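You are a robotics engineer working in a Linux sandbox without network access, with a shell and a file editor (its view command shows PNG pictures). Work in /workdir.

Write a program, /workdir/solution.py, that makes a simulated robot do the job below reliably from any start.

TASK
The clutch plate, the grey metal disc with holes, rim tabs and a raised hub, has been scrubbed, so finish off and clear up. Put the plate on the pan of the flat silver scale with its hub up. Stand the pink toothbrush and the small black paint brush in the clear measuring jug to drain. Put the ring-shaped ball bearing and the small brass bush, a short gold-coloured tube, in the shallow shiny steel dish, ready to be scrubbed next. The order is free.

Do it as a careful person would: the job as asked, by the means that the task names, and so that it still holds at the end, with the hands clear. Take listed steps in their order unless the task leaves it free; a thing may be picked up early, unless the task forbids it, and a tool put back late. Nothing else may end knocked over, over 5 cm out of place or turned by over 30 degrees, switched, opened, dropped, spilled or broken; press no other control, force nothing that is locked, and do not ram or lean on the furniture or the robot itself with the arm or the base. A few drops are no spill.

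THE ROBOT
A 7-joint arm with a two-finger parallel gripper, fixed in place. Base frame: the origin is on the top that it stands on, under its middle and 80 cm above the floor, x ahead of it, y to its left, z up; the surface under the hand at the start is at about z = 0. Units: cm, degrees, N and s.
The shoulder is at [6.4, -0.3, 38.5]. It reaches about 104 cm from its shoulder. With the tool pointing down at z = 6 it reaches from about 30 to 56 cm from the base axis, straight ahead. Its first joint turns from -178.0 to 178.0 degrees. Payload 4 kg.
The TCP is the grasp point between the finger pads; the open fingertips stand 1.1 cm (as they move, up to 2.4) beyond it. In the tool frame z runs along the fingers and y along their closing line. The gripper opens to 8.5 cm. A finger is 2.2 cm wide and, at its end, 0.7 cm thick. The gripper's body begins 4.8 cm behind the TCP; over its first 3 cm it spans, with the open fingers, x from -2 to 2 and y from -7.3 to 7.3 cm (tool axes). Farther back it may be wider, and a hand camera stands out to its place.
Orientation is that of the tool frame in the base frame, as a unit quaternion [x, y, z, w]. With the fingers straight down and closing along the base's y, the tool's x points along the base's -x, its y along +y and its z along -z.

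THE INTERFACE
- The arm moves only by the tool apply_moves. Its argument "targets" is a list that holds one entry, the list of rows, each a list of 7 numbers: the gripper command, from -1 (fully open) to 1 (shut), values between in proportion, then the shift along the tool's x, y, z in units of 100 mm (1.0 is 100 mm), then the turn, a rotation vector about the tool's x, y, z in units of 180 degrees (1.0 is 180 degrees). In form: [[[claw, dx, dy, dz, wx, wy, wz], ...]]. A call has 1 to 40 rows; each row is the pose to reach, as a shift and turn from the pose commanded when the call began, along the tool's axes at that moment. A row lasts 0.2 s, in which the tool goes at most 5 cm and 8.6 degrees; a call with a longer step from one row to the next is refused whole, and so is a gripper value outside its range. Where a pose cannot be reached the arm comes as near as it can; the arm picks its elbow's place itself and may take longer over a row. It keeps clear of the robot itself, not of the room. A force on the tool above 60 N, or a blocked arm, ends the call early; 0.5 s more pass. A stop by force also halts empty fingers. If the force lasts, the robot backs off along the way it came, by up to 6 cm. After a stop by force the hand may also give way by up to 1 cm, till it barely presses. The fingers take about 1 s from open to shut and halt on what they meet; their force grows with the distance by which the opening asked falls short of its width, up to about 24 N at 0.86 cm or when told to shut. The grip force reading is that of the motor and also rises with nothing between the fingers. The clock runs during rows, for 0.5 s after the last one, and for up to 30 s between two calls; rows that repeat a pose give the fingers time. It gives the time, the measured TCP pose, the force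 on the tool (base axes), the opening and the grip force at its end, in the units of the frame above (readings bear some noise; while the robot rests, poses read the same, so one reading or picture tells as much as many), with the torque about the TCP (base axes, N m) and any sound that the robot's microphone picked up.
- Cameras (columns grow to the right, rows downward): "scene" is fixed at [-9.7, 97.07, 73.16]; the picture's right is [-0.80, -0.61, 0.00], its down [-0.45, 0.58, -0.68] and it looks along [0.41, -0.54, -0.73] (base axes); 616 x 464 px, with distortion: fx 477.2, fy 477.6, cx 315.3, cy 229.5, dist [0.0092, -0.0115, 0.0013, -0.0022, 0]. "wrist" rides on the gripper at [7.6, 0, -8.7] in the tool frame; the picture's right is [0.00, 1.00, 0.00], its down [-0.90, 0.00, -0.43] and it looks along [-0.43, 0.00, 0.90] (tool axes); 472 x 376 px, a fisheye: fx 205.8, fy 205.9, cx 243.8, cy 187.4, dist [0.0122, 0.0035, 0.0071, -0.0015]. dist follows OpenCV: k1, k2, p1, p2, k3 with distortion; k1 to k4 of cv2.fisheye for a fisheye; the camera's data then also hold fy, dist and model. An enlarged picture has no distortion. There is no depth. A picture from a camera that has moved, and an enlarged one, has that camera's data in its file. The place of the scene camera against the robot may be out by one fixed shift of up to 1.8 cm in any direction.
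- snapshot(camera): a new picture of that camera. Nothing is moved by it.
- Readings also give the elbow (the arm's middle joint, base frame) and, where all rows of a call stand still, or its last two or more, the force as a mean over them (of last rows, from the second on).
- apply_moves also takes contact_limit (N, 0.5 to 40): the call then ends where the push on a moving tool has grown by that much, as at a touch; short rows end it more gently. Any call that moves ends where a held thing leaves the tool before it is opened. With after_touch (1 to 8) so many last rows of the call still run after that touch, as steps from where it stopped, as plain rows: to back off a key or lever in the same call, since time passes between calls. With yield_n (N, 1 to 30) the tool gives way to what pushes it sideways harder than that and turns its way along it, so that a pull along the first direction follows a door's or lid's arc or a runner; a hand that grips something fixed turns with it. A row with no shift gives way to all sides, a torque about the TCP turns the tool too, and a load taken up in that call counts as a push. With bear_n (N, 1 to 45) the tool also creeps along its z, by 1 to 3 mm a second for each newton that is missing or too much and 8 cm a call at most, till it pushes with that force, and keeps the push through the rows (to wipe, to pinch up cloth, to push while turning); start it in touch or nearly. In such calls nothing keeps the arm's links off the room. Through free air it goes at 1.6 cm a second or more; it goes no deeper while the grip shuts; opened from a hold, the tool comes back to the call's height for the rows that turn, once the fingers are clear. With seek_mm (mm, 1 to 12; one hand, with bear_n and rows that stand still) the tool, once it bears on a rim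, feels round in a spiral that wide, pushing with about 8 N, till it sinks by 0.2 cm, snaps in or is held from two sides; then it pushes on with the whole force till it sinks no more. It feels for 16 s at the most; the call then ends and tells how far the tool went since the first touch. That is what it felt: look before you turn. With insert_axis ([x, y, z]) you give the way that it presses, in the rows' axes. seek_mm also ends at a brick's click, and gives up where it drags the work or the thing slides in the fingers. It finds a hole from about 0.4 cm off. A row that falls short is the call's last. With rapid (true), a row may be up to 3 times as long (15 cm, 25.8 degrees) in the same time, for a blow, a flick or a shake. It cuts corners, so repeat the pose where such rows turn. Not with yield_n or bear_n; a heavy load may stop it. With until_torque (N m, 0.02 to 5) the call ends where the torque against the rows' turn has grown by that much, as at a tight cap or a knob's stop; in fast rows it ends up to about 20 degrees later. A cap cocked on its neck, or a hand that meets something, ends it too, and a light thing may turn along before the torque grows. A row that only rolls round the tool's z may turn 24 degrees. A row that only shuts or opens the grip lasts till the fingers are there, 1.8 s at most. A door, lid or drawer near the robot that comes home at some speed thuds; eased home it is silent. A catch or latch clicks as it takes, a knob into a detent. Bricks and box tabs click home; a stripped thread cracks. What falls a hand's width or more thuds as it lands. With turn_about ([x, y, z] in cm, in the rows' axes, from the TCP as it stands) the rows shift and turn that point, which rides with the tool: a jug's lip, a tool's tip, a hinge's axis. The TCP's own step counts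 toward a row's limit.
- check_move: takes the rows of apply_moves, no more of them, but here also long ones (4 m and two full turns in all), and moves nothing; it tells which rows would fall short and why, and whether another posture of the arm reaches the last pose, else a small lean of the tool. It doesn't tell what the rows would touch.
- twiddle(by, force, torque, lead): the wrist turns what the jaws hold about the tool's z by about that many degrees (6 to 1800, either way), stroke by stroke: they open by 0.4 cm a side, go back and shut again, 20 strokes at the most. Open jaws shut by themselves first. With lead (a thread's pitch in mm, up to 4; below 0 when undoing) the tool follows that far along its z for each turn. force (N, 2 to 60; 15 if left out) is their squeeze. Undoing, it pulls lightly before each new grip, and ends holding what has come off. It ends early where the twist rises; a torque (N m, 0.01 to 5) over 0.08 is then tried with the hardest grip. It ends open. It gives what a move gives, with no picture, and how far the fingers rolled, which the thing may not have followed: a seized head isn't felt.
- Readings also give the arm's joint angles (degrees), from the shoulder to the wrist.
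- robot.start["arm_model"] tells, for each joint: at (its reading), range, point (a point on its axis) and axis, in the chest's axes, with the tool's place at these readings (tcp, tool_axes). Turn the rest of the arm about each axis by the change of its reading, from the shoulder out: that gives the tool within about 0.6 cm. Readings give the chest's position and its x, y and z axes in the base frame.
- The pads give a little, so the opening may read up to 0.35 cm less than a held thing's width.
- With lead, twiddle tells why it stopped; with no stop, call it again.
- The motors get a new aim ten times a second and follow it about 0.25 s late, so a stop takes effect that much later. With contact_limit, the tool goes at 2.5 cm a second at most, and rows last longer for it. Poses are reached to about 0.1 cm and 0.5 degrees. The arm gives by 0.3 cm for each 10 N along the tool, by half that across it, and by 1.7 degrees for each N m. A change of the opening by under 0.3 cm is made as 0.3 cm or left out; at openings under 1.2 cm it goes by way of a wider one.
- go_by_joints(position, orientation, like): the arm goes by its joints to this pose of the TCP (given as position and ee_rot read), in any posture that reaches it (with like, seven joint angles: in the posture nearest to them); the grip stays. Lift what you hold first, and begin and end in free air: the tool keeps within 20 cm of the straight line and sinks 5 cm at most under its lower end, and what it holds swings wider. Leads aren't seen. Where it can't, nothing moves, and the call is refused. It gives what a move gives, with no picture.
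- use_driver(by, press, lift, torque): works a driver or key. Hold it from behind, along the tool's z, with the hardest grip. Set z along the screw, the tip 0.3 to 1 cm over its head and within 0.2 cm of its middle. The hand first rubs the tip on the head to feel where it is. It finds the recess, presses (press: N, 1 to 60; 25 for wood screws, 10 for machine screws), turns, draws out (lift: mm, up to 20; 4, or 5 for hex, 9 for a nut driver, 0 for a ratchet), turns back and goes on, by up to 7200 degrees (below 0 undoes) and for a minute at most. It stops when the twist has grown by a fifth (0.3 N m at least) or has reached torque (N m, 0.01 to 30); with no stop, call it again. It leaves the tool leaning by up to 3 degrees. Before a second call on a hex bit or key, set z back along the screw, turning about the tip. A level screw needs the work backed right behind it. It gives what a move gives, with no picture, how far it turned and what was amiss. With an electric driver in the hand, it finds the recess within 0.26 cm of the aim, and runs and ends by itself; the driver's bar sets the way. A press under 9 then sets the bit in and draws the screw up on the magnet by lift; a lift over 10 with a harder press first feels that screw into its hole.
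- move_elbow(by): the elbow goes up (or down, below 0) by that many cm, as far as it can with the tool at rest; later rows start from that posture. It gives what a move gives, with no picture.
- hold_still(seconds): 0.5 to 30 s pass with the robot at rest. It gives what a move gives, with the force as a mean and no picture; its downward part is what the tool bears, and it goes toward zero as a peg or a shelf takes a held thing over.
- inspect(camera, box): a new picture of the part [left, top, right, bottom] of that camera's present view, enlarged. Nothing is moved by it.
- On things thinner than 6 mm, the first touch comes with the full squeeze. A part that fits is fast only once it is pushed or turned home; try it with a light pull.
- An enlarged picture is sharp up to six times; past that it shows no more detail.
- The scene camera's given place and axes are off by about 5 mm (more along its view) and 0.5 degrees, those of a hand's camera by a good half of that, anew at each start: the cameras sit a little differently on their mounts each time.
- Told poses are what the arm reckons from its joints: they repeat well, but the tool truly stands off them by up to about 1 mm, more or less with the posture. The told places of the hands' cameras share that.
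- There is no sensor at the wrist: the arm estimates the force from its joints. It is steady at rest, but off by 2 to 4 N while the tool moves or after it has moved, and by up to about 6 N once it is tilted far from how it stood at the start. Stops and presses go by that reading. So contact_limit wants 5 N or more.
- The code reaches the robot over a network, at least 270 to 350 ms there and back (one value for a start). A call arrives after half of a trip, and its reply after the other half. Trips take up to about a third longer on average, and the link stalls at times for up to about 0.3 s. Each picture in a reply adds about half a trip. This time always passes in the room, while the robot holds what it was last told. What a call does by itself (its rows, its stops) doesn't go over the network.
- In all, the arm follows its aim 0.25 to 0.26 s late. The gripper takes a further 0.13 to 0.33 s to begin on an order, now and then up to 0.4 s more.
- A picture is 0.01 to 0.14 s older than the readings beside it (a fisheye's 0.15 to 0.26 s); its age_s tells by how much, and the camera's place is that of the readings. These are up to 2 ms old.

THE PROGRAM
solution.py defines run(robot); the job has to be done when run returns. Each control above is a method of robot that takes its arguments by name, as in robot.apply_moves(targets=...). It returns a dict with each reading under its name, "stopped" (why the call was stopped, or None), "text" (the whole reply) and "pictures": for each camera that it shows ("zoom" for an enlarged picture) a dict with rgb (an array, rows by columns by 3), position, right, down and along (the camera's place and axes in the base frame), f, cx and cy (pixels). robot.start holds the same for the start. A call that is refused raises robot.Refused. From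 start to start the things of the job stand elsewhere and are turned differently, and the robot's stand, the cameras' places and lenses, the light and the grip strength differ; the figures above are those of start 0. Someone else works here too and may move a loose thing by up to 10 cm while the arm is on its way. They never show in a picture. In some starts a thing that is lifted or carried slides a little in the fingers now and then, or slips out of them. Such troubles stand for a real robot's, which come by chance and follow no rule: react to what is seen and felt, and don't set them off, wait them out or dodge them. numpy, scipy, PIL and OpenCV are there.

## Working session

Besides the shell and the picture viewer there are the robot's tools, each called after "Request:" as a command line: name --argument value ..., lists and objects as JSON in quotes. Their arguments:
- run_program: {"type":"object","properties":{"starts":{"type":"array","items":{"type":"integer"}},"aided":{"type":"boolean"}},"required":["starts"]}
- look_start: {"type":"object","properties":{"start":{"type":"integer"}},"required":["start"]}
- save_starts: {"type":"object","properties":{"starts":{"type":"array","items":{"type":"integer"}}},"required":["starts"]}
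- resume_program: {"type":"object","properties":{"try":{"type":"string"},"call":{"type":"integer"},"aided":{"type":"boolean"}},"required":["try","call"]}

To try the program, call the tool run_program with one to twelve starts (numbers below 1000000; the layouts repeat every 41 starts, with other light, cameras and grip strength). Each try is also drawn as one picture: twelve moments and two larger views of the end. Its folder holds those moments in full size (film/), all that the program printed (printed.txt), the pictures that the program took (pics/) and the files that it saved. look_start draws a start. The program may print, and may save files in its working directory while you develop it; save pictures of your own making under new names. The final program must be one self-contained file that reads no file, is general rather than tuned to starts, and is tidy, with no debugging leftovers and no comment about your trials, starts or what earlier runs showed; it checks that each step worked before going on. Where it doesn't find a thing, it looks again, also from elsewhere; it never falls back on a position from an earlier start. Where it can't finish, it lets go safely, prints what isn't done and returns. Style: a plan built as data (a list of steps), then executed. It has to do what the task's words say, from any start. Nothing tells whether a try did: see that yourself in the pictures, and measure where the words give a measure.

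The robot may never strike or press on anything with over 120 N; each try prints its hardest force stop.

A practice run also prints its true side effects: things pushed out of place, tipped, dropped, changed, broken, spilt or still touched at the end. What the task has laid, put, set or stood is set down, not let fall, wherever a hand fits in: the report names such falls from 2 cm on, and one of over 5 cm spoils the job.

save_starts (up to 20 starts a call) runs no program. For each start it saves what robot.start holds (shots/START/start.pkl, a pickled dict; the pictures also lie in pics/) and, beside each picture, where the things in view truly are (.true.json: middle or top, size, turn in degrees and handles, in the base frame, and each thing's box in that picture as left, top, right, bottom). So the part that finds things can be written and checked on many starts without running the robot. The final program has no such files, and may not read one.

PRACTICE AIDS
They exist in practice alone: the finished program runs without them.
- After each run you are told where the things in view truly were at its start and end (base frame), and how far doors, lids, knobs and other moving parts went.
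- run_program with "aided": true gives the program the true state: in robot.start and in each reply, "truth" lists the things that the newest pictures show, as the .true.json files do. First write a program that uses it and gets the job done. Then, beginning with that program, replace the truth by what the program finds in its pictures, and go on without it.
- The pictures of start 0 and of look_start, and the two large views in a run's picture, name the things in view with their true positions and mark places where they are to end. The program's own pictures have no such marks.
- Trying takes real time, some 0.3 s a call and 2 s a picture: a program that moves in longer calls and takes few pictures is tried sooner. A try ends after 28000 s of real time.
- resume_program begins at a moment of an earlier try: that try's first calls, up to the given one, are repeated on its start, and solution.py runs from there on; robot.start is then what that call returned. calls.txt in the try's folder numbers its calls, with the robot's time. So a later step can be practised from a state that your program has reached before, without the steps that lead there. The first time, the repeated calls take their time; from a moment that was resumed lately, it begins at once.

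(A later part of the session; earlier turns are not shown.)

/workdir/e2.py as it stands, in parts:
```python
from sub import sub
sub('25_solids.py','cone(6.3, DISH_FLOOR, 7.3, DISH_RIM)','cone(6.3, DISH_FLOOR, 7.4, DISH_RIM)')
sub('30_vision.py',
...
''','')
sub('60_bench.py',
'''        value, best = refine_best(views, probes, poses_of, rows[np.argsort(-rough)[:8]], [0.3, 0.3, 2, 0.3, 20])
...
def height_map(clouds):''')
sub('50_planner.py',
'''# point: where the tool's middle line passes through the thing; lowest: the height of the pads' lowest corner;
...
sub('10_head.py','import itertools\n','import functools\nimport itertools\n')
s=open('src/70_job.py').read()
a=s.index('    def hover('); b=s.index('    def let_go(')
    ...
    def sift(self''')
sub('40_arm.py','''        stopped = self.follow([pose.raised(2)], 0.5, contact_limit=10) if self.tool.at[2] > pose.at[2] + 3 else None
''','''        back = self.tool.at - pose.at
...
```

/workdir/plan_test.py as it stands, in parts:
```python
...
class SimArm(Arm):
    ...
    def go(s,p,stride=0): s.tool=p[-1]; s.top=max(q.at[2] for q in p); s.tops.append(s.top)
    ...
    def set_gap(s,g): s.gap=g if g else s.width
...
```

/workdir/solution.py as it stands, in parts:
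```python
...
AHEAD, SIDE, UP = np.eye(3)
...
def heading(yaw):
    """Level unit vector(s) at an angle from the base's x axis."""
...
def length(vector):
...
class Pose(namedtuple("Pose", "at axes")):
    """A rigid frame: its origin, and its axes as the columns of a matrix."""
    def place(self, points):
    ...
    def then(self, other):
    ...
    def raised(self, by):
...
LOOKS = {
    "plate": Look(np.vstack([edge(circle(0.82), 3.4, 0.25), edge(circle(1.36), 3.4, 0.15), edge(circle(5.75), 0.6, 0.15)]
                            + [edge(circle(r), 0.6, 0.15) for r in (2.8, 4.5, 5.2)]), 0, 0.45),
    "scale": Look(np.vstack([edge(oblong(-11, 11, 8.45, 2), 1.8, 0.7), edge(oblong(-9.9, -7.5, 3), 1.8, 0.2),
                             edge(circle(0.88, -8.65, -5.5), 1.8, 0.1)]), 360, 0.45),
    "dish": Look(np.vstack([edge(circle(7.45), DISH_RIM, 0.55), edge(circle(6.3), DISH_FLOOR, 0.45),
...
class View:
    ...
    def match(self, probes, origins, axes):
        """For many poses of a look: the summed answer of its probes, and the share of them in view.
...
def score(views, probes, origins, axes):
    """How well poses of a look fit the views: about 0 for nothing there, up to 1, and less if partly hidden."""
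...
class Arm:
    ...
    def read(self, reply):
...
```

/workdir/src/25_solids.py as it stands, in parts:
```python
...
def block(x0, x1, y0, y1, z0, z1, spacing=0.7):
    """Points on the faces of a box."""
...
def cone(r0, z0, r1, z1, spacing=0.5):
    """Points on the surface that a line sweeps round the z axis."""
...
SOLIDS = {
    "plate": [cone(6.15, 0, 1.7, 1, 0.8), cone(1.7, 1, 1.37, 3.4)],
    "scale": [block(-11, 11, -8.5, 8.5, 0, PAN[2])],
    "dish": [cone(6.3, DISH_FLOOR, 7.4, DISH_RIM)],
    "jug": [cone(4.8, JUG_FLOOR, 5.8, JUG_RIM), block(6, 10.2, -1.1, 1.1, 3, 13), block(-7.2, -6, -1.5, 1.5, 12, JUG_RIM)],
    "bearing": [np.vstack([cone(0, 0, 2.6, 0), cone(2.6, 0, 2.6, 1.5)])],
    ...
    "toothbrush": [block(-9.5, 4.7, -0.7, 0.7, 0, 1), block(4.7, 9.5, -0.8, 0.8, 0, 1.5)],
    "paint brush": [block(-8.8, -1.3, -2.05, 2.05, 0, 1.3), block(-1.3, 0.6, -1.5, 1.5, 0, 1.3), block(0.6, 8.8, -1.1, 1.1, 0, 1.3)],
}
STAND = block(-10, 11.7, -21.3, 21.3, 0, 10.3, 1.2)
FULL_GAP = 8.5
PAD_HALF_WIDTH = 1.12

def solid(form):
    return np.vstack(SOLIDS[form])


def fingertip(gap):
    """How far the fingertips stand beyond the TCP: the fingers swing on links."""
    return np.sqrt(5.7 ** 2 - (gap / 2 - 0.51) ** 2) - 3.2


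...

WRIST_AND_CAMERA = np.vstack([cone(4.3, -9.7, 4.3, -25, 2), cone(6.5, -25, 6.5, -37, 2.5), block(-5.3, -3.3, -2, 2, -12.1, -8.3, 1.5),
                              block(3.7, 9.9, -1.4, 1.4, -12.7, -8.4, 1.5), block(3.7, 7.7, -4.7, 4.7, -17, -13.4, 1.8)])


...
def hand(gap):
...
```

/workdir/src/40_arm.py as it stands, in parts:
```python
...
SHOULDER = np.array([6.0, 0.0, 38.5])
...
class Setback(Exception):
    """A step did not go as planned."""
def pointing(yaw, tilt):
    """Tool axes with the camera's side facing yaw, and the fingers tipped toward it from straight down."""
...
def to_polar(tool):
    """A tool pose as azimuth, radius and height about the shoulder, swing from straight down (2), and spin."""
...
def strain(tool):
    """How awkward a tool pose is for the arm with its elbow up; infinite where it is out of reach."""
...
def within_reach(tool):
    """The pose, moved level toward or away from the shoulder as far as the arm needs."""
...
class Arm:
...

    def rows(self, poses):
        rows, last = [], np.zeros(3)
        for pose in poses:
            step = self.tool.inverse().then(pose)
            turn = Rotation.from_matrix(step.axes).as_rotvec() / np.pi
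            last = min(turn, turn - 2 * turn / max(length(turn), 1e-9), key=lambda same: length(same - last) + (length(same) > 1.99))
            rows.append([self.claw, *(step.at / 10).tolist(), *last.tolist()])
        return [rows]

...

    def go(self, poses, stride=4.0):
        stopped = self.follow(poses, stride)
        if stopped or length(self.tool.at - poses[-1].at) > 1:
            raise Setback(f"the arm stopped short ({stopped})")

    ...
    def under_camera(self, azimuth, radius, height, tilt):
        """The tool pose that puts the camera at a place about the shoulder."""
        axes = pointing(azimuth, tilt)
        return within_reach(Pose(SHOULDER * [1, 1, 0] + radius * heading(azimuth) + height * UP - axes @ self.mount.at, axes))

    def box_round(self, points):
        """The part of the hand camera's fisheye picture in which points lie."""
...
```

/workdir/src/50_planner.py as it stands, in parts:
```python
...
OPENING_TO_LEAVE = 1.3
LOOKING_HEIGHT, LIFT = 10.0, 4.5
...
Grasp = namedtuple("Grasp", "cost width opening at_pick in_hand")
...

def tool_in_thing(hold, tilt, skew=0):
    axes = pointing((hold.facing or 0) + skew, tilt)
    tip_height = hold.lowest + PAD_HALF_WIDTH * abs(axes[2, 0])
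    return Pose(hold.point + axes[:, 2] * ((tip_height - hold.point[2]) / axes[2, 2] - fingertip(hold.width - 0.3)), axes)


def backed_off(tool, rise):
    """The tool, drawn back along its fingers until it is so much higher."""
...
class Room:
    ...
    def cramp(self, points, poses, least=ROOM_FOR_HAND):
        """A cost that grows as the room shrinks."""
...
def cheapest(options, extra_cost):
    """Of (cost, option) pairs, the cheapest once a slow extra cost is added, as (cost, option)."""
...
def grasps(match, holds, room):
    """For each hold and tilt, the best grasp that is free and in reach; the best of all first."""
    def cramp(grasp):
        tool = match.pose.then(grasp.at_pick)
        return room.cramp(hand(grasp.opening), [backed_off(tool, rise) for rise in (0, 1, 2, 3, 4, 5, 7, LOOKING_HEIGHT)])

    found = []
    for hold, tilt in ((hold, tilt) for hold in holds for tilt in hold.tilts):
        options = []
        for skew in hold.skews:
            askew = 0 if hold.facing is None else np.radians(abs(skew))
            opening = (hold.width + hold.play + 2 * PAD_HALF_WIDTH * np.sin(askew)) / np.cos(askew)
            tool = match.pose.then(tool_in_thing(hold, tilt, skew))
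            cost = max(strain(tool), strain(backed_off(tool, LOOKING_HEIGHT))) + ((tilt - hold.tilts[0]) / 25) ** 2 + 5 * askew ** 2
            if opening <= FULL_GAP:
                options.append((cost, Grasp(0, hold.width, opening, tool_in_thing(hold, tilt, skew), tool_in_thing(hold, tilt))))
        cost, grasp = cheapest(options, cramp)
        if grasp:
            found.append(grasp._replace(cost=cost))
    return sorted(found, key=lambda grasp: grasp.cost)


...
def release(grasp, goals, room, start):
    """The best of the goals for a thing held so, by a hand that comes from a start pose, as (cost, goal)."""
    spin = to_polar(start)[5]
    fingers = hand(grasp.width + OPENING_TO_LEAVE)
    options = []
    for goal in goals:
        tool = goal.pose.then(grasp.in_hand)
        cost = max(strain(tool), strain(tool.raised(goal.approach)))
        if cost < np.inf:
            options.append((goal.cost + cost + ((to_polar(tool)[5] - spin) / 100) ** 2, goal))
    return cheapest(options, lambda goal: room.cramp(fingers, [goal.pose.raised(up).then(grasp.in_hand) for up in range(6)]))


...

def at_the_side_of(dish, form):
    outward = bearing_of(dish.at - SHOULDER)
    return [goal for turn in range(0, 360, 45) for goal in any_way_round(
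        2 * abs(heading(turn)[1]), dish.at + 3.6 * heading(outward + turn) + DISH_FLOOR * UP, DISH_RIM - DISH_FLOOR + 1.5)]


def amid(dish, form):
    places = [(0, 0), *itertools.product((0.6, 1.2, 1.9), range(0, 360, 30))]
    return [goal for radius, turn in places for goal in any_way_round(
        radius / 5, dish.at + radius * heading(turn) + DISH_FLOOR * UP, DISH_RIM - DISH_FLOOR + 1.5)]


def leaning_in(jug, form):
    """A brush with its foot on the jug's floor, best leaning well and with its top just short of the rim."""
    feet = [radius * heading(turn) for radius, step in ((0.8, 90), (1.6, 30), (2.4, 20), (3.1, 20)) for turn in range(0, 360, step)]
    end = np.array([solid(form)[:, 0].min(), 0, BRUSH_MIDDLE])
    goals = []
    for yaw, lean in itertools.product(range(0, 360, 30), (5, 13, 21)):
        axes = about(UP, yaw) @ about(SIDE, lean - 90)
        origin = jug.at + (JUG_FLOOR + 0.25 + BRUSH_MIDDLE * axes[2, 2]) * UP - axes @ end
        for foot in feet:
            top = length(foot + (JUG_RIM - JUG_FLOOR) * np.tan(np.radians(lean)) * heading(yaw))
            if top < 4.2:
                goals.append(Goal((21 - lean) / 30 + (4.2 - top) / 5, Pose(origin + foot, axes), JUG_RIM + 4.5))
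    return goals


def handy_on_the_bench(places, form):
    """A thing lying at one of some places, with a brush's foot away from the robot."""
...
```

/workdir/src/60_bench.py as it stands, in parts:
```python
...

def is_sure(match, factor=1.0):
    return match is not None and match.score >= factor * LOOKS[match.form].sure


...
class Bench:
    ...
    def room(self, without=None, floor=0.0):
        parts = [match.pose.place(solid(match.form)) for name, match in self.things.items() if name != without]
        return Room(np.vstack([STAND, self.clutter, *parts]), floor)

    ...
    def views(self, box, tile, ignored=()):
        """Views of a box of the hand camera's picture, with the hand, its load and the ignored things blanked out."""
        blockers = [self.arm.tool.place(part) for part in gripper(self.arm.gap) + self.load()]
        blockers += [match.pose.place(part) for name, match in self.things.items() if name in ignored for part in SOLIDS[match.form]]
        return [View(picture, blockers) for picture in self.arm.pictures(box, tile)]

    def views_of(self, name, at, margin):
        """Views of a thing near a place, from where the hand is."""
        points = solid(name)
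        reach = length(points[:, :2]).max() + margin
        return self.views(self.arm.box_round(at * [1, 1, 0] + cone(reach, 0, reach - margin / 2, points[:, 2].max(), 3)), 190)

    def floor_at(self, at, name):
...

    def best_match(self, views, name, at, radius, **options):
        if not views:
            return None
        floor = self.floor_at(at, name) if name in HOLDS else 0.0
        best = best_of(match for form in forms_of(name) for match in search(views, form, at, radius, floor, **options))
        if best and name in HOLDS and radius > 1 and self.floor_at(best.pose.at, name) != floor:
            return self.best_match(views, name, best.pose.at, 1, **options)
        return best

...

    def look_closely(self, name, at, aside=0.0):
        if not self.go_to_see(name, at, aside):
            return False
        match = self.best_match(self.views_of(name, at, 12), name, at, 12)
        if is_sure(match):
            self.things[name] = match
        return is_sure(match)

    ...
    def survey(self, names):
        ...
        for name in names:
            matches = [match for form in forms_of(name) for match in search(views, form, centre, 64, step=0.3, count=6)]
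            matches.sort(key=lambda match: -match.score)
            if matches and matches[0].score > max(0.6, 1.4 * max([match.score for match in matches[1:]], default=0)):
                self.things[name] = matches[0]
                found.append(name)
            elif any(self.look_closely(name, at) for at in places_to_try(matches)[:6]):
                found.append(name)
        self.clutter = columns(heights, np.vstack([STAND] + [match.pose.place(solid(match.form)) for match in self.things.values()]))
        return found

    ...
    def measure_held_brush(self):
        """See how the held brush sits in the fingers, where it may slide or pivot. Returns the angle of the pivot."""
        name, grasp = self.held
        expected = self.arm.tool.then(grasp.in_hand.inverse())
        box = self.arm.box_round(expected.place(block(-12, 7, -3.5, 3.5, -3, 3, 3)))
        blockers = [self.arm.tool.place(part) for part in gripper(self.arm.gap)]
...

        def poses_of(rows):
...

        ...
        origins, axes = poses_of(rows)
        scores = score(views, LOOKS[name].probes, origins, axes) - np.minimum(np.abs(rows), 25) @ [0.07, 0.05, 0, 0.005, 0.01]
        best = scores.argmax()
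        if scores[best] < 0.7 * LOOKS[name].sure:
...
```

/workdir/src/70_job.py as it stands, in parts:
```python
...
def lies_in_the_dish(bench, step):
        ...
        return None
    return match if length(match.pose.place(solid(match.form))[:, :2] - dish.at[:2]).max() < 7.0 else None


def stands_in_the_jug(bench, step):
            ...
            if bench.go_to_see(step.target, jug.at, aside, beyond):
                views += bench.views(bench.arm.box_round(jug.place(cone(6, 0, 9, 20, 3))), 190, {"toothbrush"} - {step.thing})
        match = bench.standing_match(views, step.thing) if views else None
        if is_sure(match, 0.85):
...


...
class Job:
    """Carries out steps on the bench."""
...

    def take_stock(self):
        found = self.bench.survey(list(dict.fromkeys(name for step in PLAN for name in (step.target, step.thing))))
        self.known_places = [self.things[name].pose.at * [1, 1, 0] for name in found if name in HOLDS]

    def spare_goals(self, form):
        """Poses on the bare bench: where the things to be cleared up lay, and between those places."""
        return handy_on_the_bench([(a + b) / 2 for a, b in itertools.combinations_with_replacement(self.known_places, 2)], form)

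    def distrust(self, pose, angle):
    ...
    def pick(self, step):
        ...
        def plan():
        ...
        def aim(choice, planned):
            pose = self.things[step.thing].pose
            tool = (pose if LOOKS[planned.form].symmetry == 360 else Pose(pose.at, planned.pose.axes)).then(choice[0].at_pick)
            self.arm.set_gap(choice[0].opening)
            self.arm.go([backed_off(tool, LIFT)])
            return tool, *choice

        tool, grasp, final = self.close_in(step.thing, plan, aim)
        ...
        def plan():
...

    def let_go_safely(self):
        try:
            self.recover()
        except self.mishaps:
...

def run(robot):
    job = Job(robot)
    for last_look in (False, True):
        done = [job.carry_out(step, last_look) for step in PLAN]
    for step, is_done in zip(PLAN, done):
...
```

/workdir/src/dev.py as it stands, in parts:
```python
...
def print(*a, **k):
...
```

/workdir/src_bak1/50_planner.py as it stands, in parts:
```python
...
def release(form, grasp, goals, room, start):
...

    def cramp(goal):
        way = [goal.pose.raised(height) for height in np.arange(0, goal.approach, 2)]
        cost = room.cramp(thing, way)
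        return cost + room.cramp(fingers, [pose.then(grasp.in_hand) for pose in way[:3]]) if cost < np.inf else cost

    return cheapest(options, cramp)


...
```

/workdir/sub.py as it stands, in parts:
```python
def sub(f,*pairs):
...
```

```bash
cd /workdir && cp -r src src_bak4 && python3 - <<'E'
from sub import sub
sub('25_solids.py',
'''block(-1.3, 0.6, -1.5, 1.5, 0, 1.3), block(0.6, 8.8, -1.1, 1.1, 0, 1.3)],''','''block(-1.3, 0.6, -1.5, 1.5, 0, 1.3),
                    block(0.6, 8.8, -1.1, 1.1, 0, 1.3)],''',
'''cone(6.5, -25, 6.5, -37, 2.5), block(-5.3, -3.3, -2, 2, -12.1, -8.3, 1.5),
                              block(3.7, 9.9, -1.4, 1.4, -12.7, -8.4, 1.5), block(3.7, 7.7, -4.7, 4.7, -17, -13.4, 1.8)])''',
'''cone(6.5, -25, 6.5, -37, 2.5),
                              block(-5.3, -3.3, -2, 2, -12.1, -8.3, 1.5), block(3.7, 9.9, -1.4, 1.4, -12.7, -8.4, 1.5),
                              block(3.7, 7.7, -4.7, 4.7, -17, -13.4, 1.8)])''',
'''STAND = block(-10, 11.7, -21.3, 21.3, 0, 10.3, 1.2)
''','''STAND = block(-10, 11.7, -21.3, 21.3, 0, 10.3, 1.2)  # the robot's own foot
''',
'''def solid(form):
    return np.vstack(SOLIDS[form])
''','''def solid(form):
    return np.vstack(SOLIDS[form])


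def body_of(match):
    """The points of a thing, where it was seen."""
    return match.pose.place(solid(match.form))
''')
sub('40_arm.py',
'''    def rows(self, poses):
        rows, last''','''    def rows(self, poses):
        """The poses as targets of apply_moves. Each turn is written the way round that continues the one before."""
        rows, last''',
'''            last = min(turn, turn - 2 * turn / max(length(turn), 1e-9), key=lambda same: length(same - last) + (length(same) > 1.99))
''','''            other_way = turn - 2 * turn / max(length(turn), 1e-9)
            last = min(turn, other_way, key=lambda same: length(same - last) + (length(same) > 1.99))
''',
'''        axes = pointing(azimuth, tilt)
        return within_reach(Pose(SHOULDER * [1, 1, 0] + radius * heading(azimuth) + height * UP - axes @ self.mount.at, axes))
''','''        eye, axes = SHOULDER * [1, 1, 0] + radius * heading(azimuth) + height * UP, pointing(azimuth, tilt)
        return within_reach(Pose(eye - axes @ self.mount.at, axes))
''',
'''    def go(self, poses, stride=4.0):
''','''    def go(self, poses, stride=4.0):
        """Go through the poses; it is a setback if the last is not reached."""
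''',
'''            raise Setback(f"the arm stopped short ({stopped})")''','''            raise Setback(stopped or "the arm fell short of its aim")''')
sub('50_planner.py',
'''            tool = match.pose.then(tool_in_thing(hold, tilt, skew))
            cost = max(strain(tool), strain(backed_off(tool, LOOKING_HEIGHT))) + ((tilt - hold.tilts[0]) / 25) ** 2 + 5 * askew ** 2
            if opening <= FULL_GAP:
                options.append((cost, Grasp(0, hold.width, opening, tool_in_thing(hold, tilt, skew), tool_in_thing(hold, tilt))))
''','''            grasp = Grasp(0, hold.width, opening, tool_in_thing(hold, tilt, skew), tool_in_thing(hold, tilt))
            tool = match.pose.then(grasp.at_pick)
            cost = max(strain(tool), strain(backed_off(tool, LOOKING_HEIGHT)))
            if opening <= FULL_GAP:
                options.append((cost + ((tilt - hold.tilts[0]) / 25) ** 2 + 5 * askew ** 2, grasp))
''',
'''    spin = to_polar(start)[5]
    fingers = hand(grasp.width + OPENING_TO_LEAVE)
''','''    def cramp(goal):
        return room.cramp(hand(grasp.width + OPENING_TO_LEAVE), [goal.pose.raised(up).then(grasp.in_hand) for up in range(6)])

    spin = to_polar(start)[5]
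''',
'''    return cheapest(options, lambda goal: room.cramp(fingers, [goal.pose.raised(up).then(grasp.in_hand) for up in range(6)]))
''','''    return cheapest(options, cramp)
''',
'''    def cramp(goal):
        return room.cramp(hand(grasp.width + OPENING_TO_LEAVE), [goal.pose.raised(up).then(grasp.in_hand) for up in range(6)])
''','''    def cramp(goal):
        tool = goal.pose.then(grasp.in_hand)
        return room.cramp(hand(grasp.width + OPENING_TO_LEAVE), [tool.raised(up) for up in range(6)])
''',
'''    feet = [radius * heading(turn) for radius, step in ((0.8, 90), (1.6, 30), (2.4, 20), (3.1, 20)) for turn in range(0, 360, step)]
''','''    rings = ((0.8, 90), (1.6, 30), (2.4, 20), (3.1, 20))
    feet = [radius * heading(turn) for radius, step in rings for turn in range(0, 360, step)]
''',
'''def at_the_side_of(dish, form):
''','''def at_the_side_of(dish, form):
    """Near the dish's wall, which leaves room for the next thing."""
''',
'''def amid(dish, form):
''','''def amid(dish, form):
    """In or near the dish's middle."""
''',
'''def tool_in_thing(hold, tilt, skew=0):
''','''def tool_in_thing(hold, tilt, skew=0):
    """The tool's pose for a hold, in the thing's frame."""
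''')
sub('60_bench.py',
'''        parts = [match.pose.place(solid(match.form)) for name, match in self.things.items() if name != without]''',
'''        parts = [body_of(match) for name, match in self.things.items() if name != without]''',
'''        blockers += [match.pose.place(part) for name, match in self.things.items() if name in ignored for part in SOLIDS[match.form]]
''','''        blockers += [body_of(match) for name, match in self.things.items() if name in ignored]
''',
'''        return self.views(self.arm.box_round(at * [1, 1, 0] + cone(reach, 0, reach - margin / 2, points[:, 2].max(), 3)), 190)
''','''        space = at * [1, 1, 0] + cone(reach, 0, reach - margin / 2, points[:, 2].max(), 3)
        return self.views(self.arm.box_round(space), 190)
''',
'''np.vstack([STAND] + [match.pose.place(solid(match.form)) for match in self.things.values()]))''','''np.vstack([STAND, *map(body_of, self.things.values())]))''',
'''        scores = score(views, LOOKS[name].probes, origins, axes) - np.minimum(np.abs(rows), 25) @ [0.07, 0.05, 0, 0.005, 0.01]
''','''        doubts = np.minimum(np.abs(rows), 25) @ [0.07, 0.05, 0, 0.005, 0.01]
        scores = score(views, LOOKS[name].probes, origins, axes) - doubts
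''',
'''    def best_match(self, views, name, at, radius, **options):
''','''    def best_match(self, views, name, at, radius, **options):
        """The best match of any form of a thing round a place, on whatever it would lie on there."""
''',
'''    def look_closely(self, name, at, aside=0.0):
''','''    def look_closely(self, name, at, aside=0.0):
        """Go and look for a thing round a place. Returns whether it is there."""
''',
'''def is_sure(match, factor=1.0):
''','''def is_sure(match, factor=1.0):
    """Whether a match is good enough to prove that the thing is there."""
''')
sub('70_job.py',
'''length(match.pose.place(solid(match.form))[:, :2] - dish.at[:2]).max()''','''length(body_of(match)[:, :2] - dish.at[:2]).max()''',
'''                views += bench.views(bench.arm.box_round(jug.place(cone(6, 0, 9, 20, 3))), 190, {"toothbrush"} - {step.thing})
''','''                box = bench.arm.box_round(jug.place(cone(6, 0, 9, 20, 3)))
                views += bench.views(box, 190, ignored={"toothbrush"} - {step.thing})
''',
'''        return handy_on_the_bench([(a + b) / 2 for a, b in itertools.combinations_with_replacement(self.known_places, 2)], form)
''','''        pairs = itertools.combinations_with_replacement(self.known_places, 2)
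        return handy_on_the_bench([(a + b) / 2 for a, b in pairs], form)
''',
'''            pose = self.things[step.thing].pose
            tool = (pose if LOOKS[planned.form].symmetry == 360 else Pose(pose.at, planned.pose.axes)).then(choice[0].at_pick)
            self.arm.set_gap(choice[0].opening)
            self.arm.go([backed_off(tool, LIFT)])
            return tool, *choice
''','''            grasp, final = choice
            pose = self.things[step.thing].pose
            if LOOKS[planned.form].symmetry < 360:
                pose = Pose(pose.at, planned.pose.axes)
            tool = pose.then(grasp.at_pick)
            self.arm.set_gap(grasp.opening)
            self.arm.go([backed_off(tool, LIFT)])
            return tool, grasp, final
''',
'''    def take_stock(self):
''','''    def take_stock(self):
        """Find all the things of the plan."""
''',
'''    def let_go_safely(self):
''','''    def let_go_safely(self):
        """End with the hand empty and clear; what can't be carried anywhere is lowered where it is."""
''',
'''def run(robot):
    job = Job(robot)
''','''def run(robot):
    """Go through the plan twice: the second round looks whether each step still holds, and mends what doesn't."""
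    job = Job(robot)
''')
E
./build.sh final; awk '{ if (length($0) > 124) print FNR": "length($0)": "$0 }' solution.py; sed -n '/^def lies_on_the_pan/,$p' solution.py | sed -n '30,140p'; N=5 timeout 300 python3 plan_test.py "[3]"
```

```text
1352 solution.py
Step = namedtuple("Step", "thing target goals check words")
PLAN = [
    Step("plate", "scale", on_the_pan, lies_on_the_pan, "put the clutch plate on the scale's pan, hub up"),
    Step("bush", "dish", at_the_side_of, lies_in_the_dish, "put the brass bush in the steel dish"),
    Step("bearing", "dish", amid, lies_in_the_dish, "put the ball bearing in the steel dish"),
    Step("paint brush", "jug", leaning_in, stands_in_the_jug, "stand the paint brush in the jug"),
    Step("toothbrush", "jug", leaning_in, stands_in_the_jug, "stand the toothbrush in the jug"),
]
TRIES = 7
CRAMPED = 3.0
EMPTY_GAP = 0.5
STEADY = 1.3


class Job:
    """Carries out steps on the bench."""

    def __init__(self, robot):
        self.bench = Bench(robot)
        self.arm = self.bench.arm
        self.things = self.bench.things
        self.known_places = []
        self.blocked = []
        self.mishaps = (Setback, robot.Refused)

    def take_stock(self):
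        """Find all the things of the plan."""
        found = self.bench.survey(list(dict.fromkeys(name for step in PLAN for name in (step.target, step.thing))))
        self.known_places = [self.things[name].pose.at * [1, 1, 0] for name in found if name in HOLDS]

    def spare_goals(self, form):
        """Poses on the bare bench: where the things to be cleared up lay, and between those places."""
        pairs = itertools.combinations_with_replacement(self.known_places, 2)
        return handy_on_the_bench([(a + b) / 2 for a, b in pairs], form)

    def distrust(self, pose, angle):
        """A cost for being at a pose, or turned from it by less than an angle, at which something went wrong before."""
        return 3 * sum(length(pose.at - other.at) < 1.2 and Rotation.from_matrix(pose.axes.T @ other.axes).magnitude()
                       <= np.radians(angle) for other in self.blocked)

    def sift(self, name, goals):
        """The free ones of a thing's goals, and the room there: what it is set down on is no obstacle."""
        form = self.things[name].form
        room = self.bench.room(name, goals[0].pose.place(solid(form))[:, 2].min() if goals else 0.0)
        goals = [goal._replace(cost=goal.cost + self.distrust(goal.pose, 180)) for goal in goals]
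        return free_goals(form, goals, room), room

    def grasps_for(self, name, holds, goals):
        """The three best grasps by which a thing can be set down at one of the goals."""
        match = self.things[name]
        goals, room = self.sift(name, goals)
        options = [grasp._replace(cost=grasp.cost + self.distrust(match.pose.then(grasp.at_pick), 12))
                   for grasp in grasps(match, holds, self.bench.room(name, match.pose.at[2]))[:10]]
        costs = [grasp.cost + release(grasp, goals, room, match.pose.then(grasp.at_pick))[0] for grasp in options]
        return [options[i] for i in np.argsort(costs)[:3] if costs[i] < np.inf]

    def choices(self, step):
        """Grasps from the best on, each with whether it finishes the step or only moves the thing to a handier place."""
        form = self.things[step.thing].form
        direct = self.grasps_for(step.thing, HOLDS[form], step.goals(self.things[step.target].pose, form))
        yield from ((grasp, True) for grasp in direct if grasp.cost < CRAMPED)
        bar = min((grasp.cost - 1 for grasp in direct), default=np.inf)
        spare = self.grasps_for(step.thing, HOLDS[form] + SPARE_HOLDS.get(form, []), self.spare_goals(form))
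        yield from ((grasp, False) for grasp in spare if grasp.cost < bar and form in BRUSHES)
        yield from ((grasp, True) for grasp in direct if grasp.cost >= CRAMPED)
        yield from ((grasp, False) for grasp in spare)
        yield from ((grasp, False) for grasp in self.grasps_for(step.thing, TIGHT_HOLDS[form], self.spare_goals(form)))

    def is_steady(self, name, hidden):
        """Look whether a thing is still where it was. Unless it is known to be hidden, find it anew if it isn't seen."""
        before = self.things[name]
        if self.bench.glance(name) or hidden:
            return change(before, self.things[name]) < STEADY
        self.bench.locate(name)
        return False

    def close_in(self, name, plan, aim):
        """Bring the hand to just above its work at a thing, which may be moved meanwhile. Returns what aim() does.

        plan() gives a way to a place for looking and a choice; aim(choice, planned match) makes the last free move,
        or gives None to have the plan made anew.
        """
        hidden = False
        for _ in range(5):
            planned = self.things[name]
            way, choice = plan()
            self.arm.go(way)
            if self.is_steady(name, hidden):
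                aimed = aim(choice, planned)
                if aimed and self.is_steady(name, hidden):
                    return aimed
            hidden = change(planned, self.things[name]) < STEADY
        raise Setback(f"the {name} does not stay in place")

    def pick(self, step):
        """Take the thing up. Returns whether the grasp serves to finish the step."""
        def plan():
            for grasp, final in self.choices(step):
                tool = self.things[step.thing].pose.then(grasp.at_pick)
                way = self.bench.route(backed_off(tool, LOOKING_HEIGHT), [tool])
                if way:
                    return way, (grasp, final)
            raise Setback(f"there is no way to grasp the {step.thing}")

        def aim(choice, planned):
            grasp, final = choice
            pose = self.things[step.thing].pose
            if LOOKS[planned.form].symmetry < 360:
                pose = Pose(pose.at, planned.pose.axes)
            tool = pose.then(grasp.at_pick)
            self.arm.set_gap(grasp.opening)
 3 | pl t0 7>5 c0.0 r2.5 h8 | bu t0 -7>-4 c0.0 r1.2 h9 | be t-12 6>40 c0.2 r1.3 h8 | pa St0 36>121 c0.1 r2.5 h7 t30 -60>-8 c0.2 r2.3 h37 | to t30 -90>-8 c0.5 r1.3 h37 30s
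```

```bash
cd /workdir && wc -l solution.py && python3 -c "import ast;ast.parse(open('solution.py').read());print('ok')" && md5sum solution.py && ls runs | tail -5 && nproc
```

```text
1352 solution.py
ok
a30528f0283f78b7aa65152bc693a603  solution.py
032_start109
032_start110
032_start111
032_start112
032_start113
2
```

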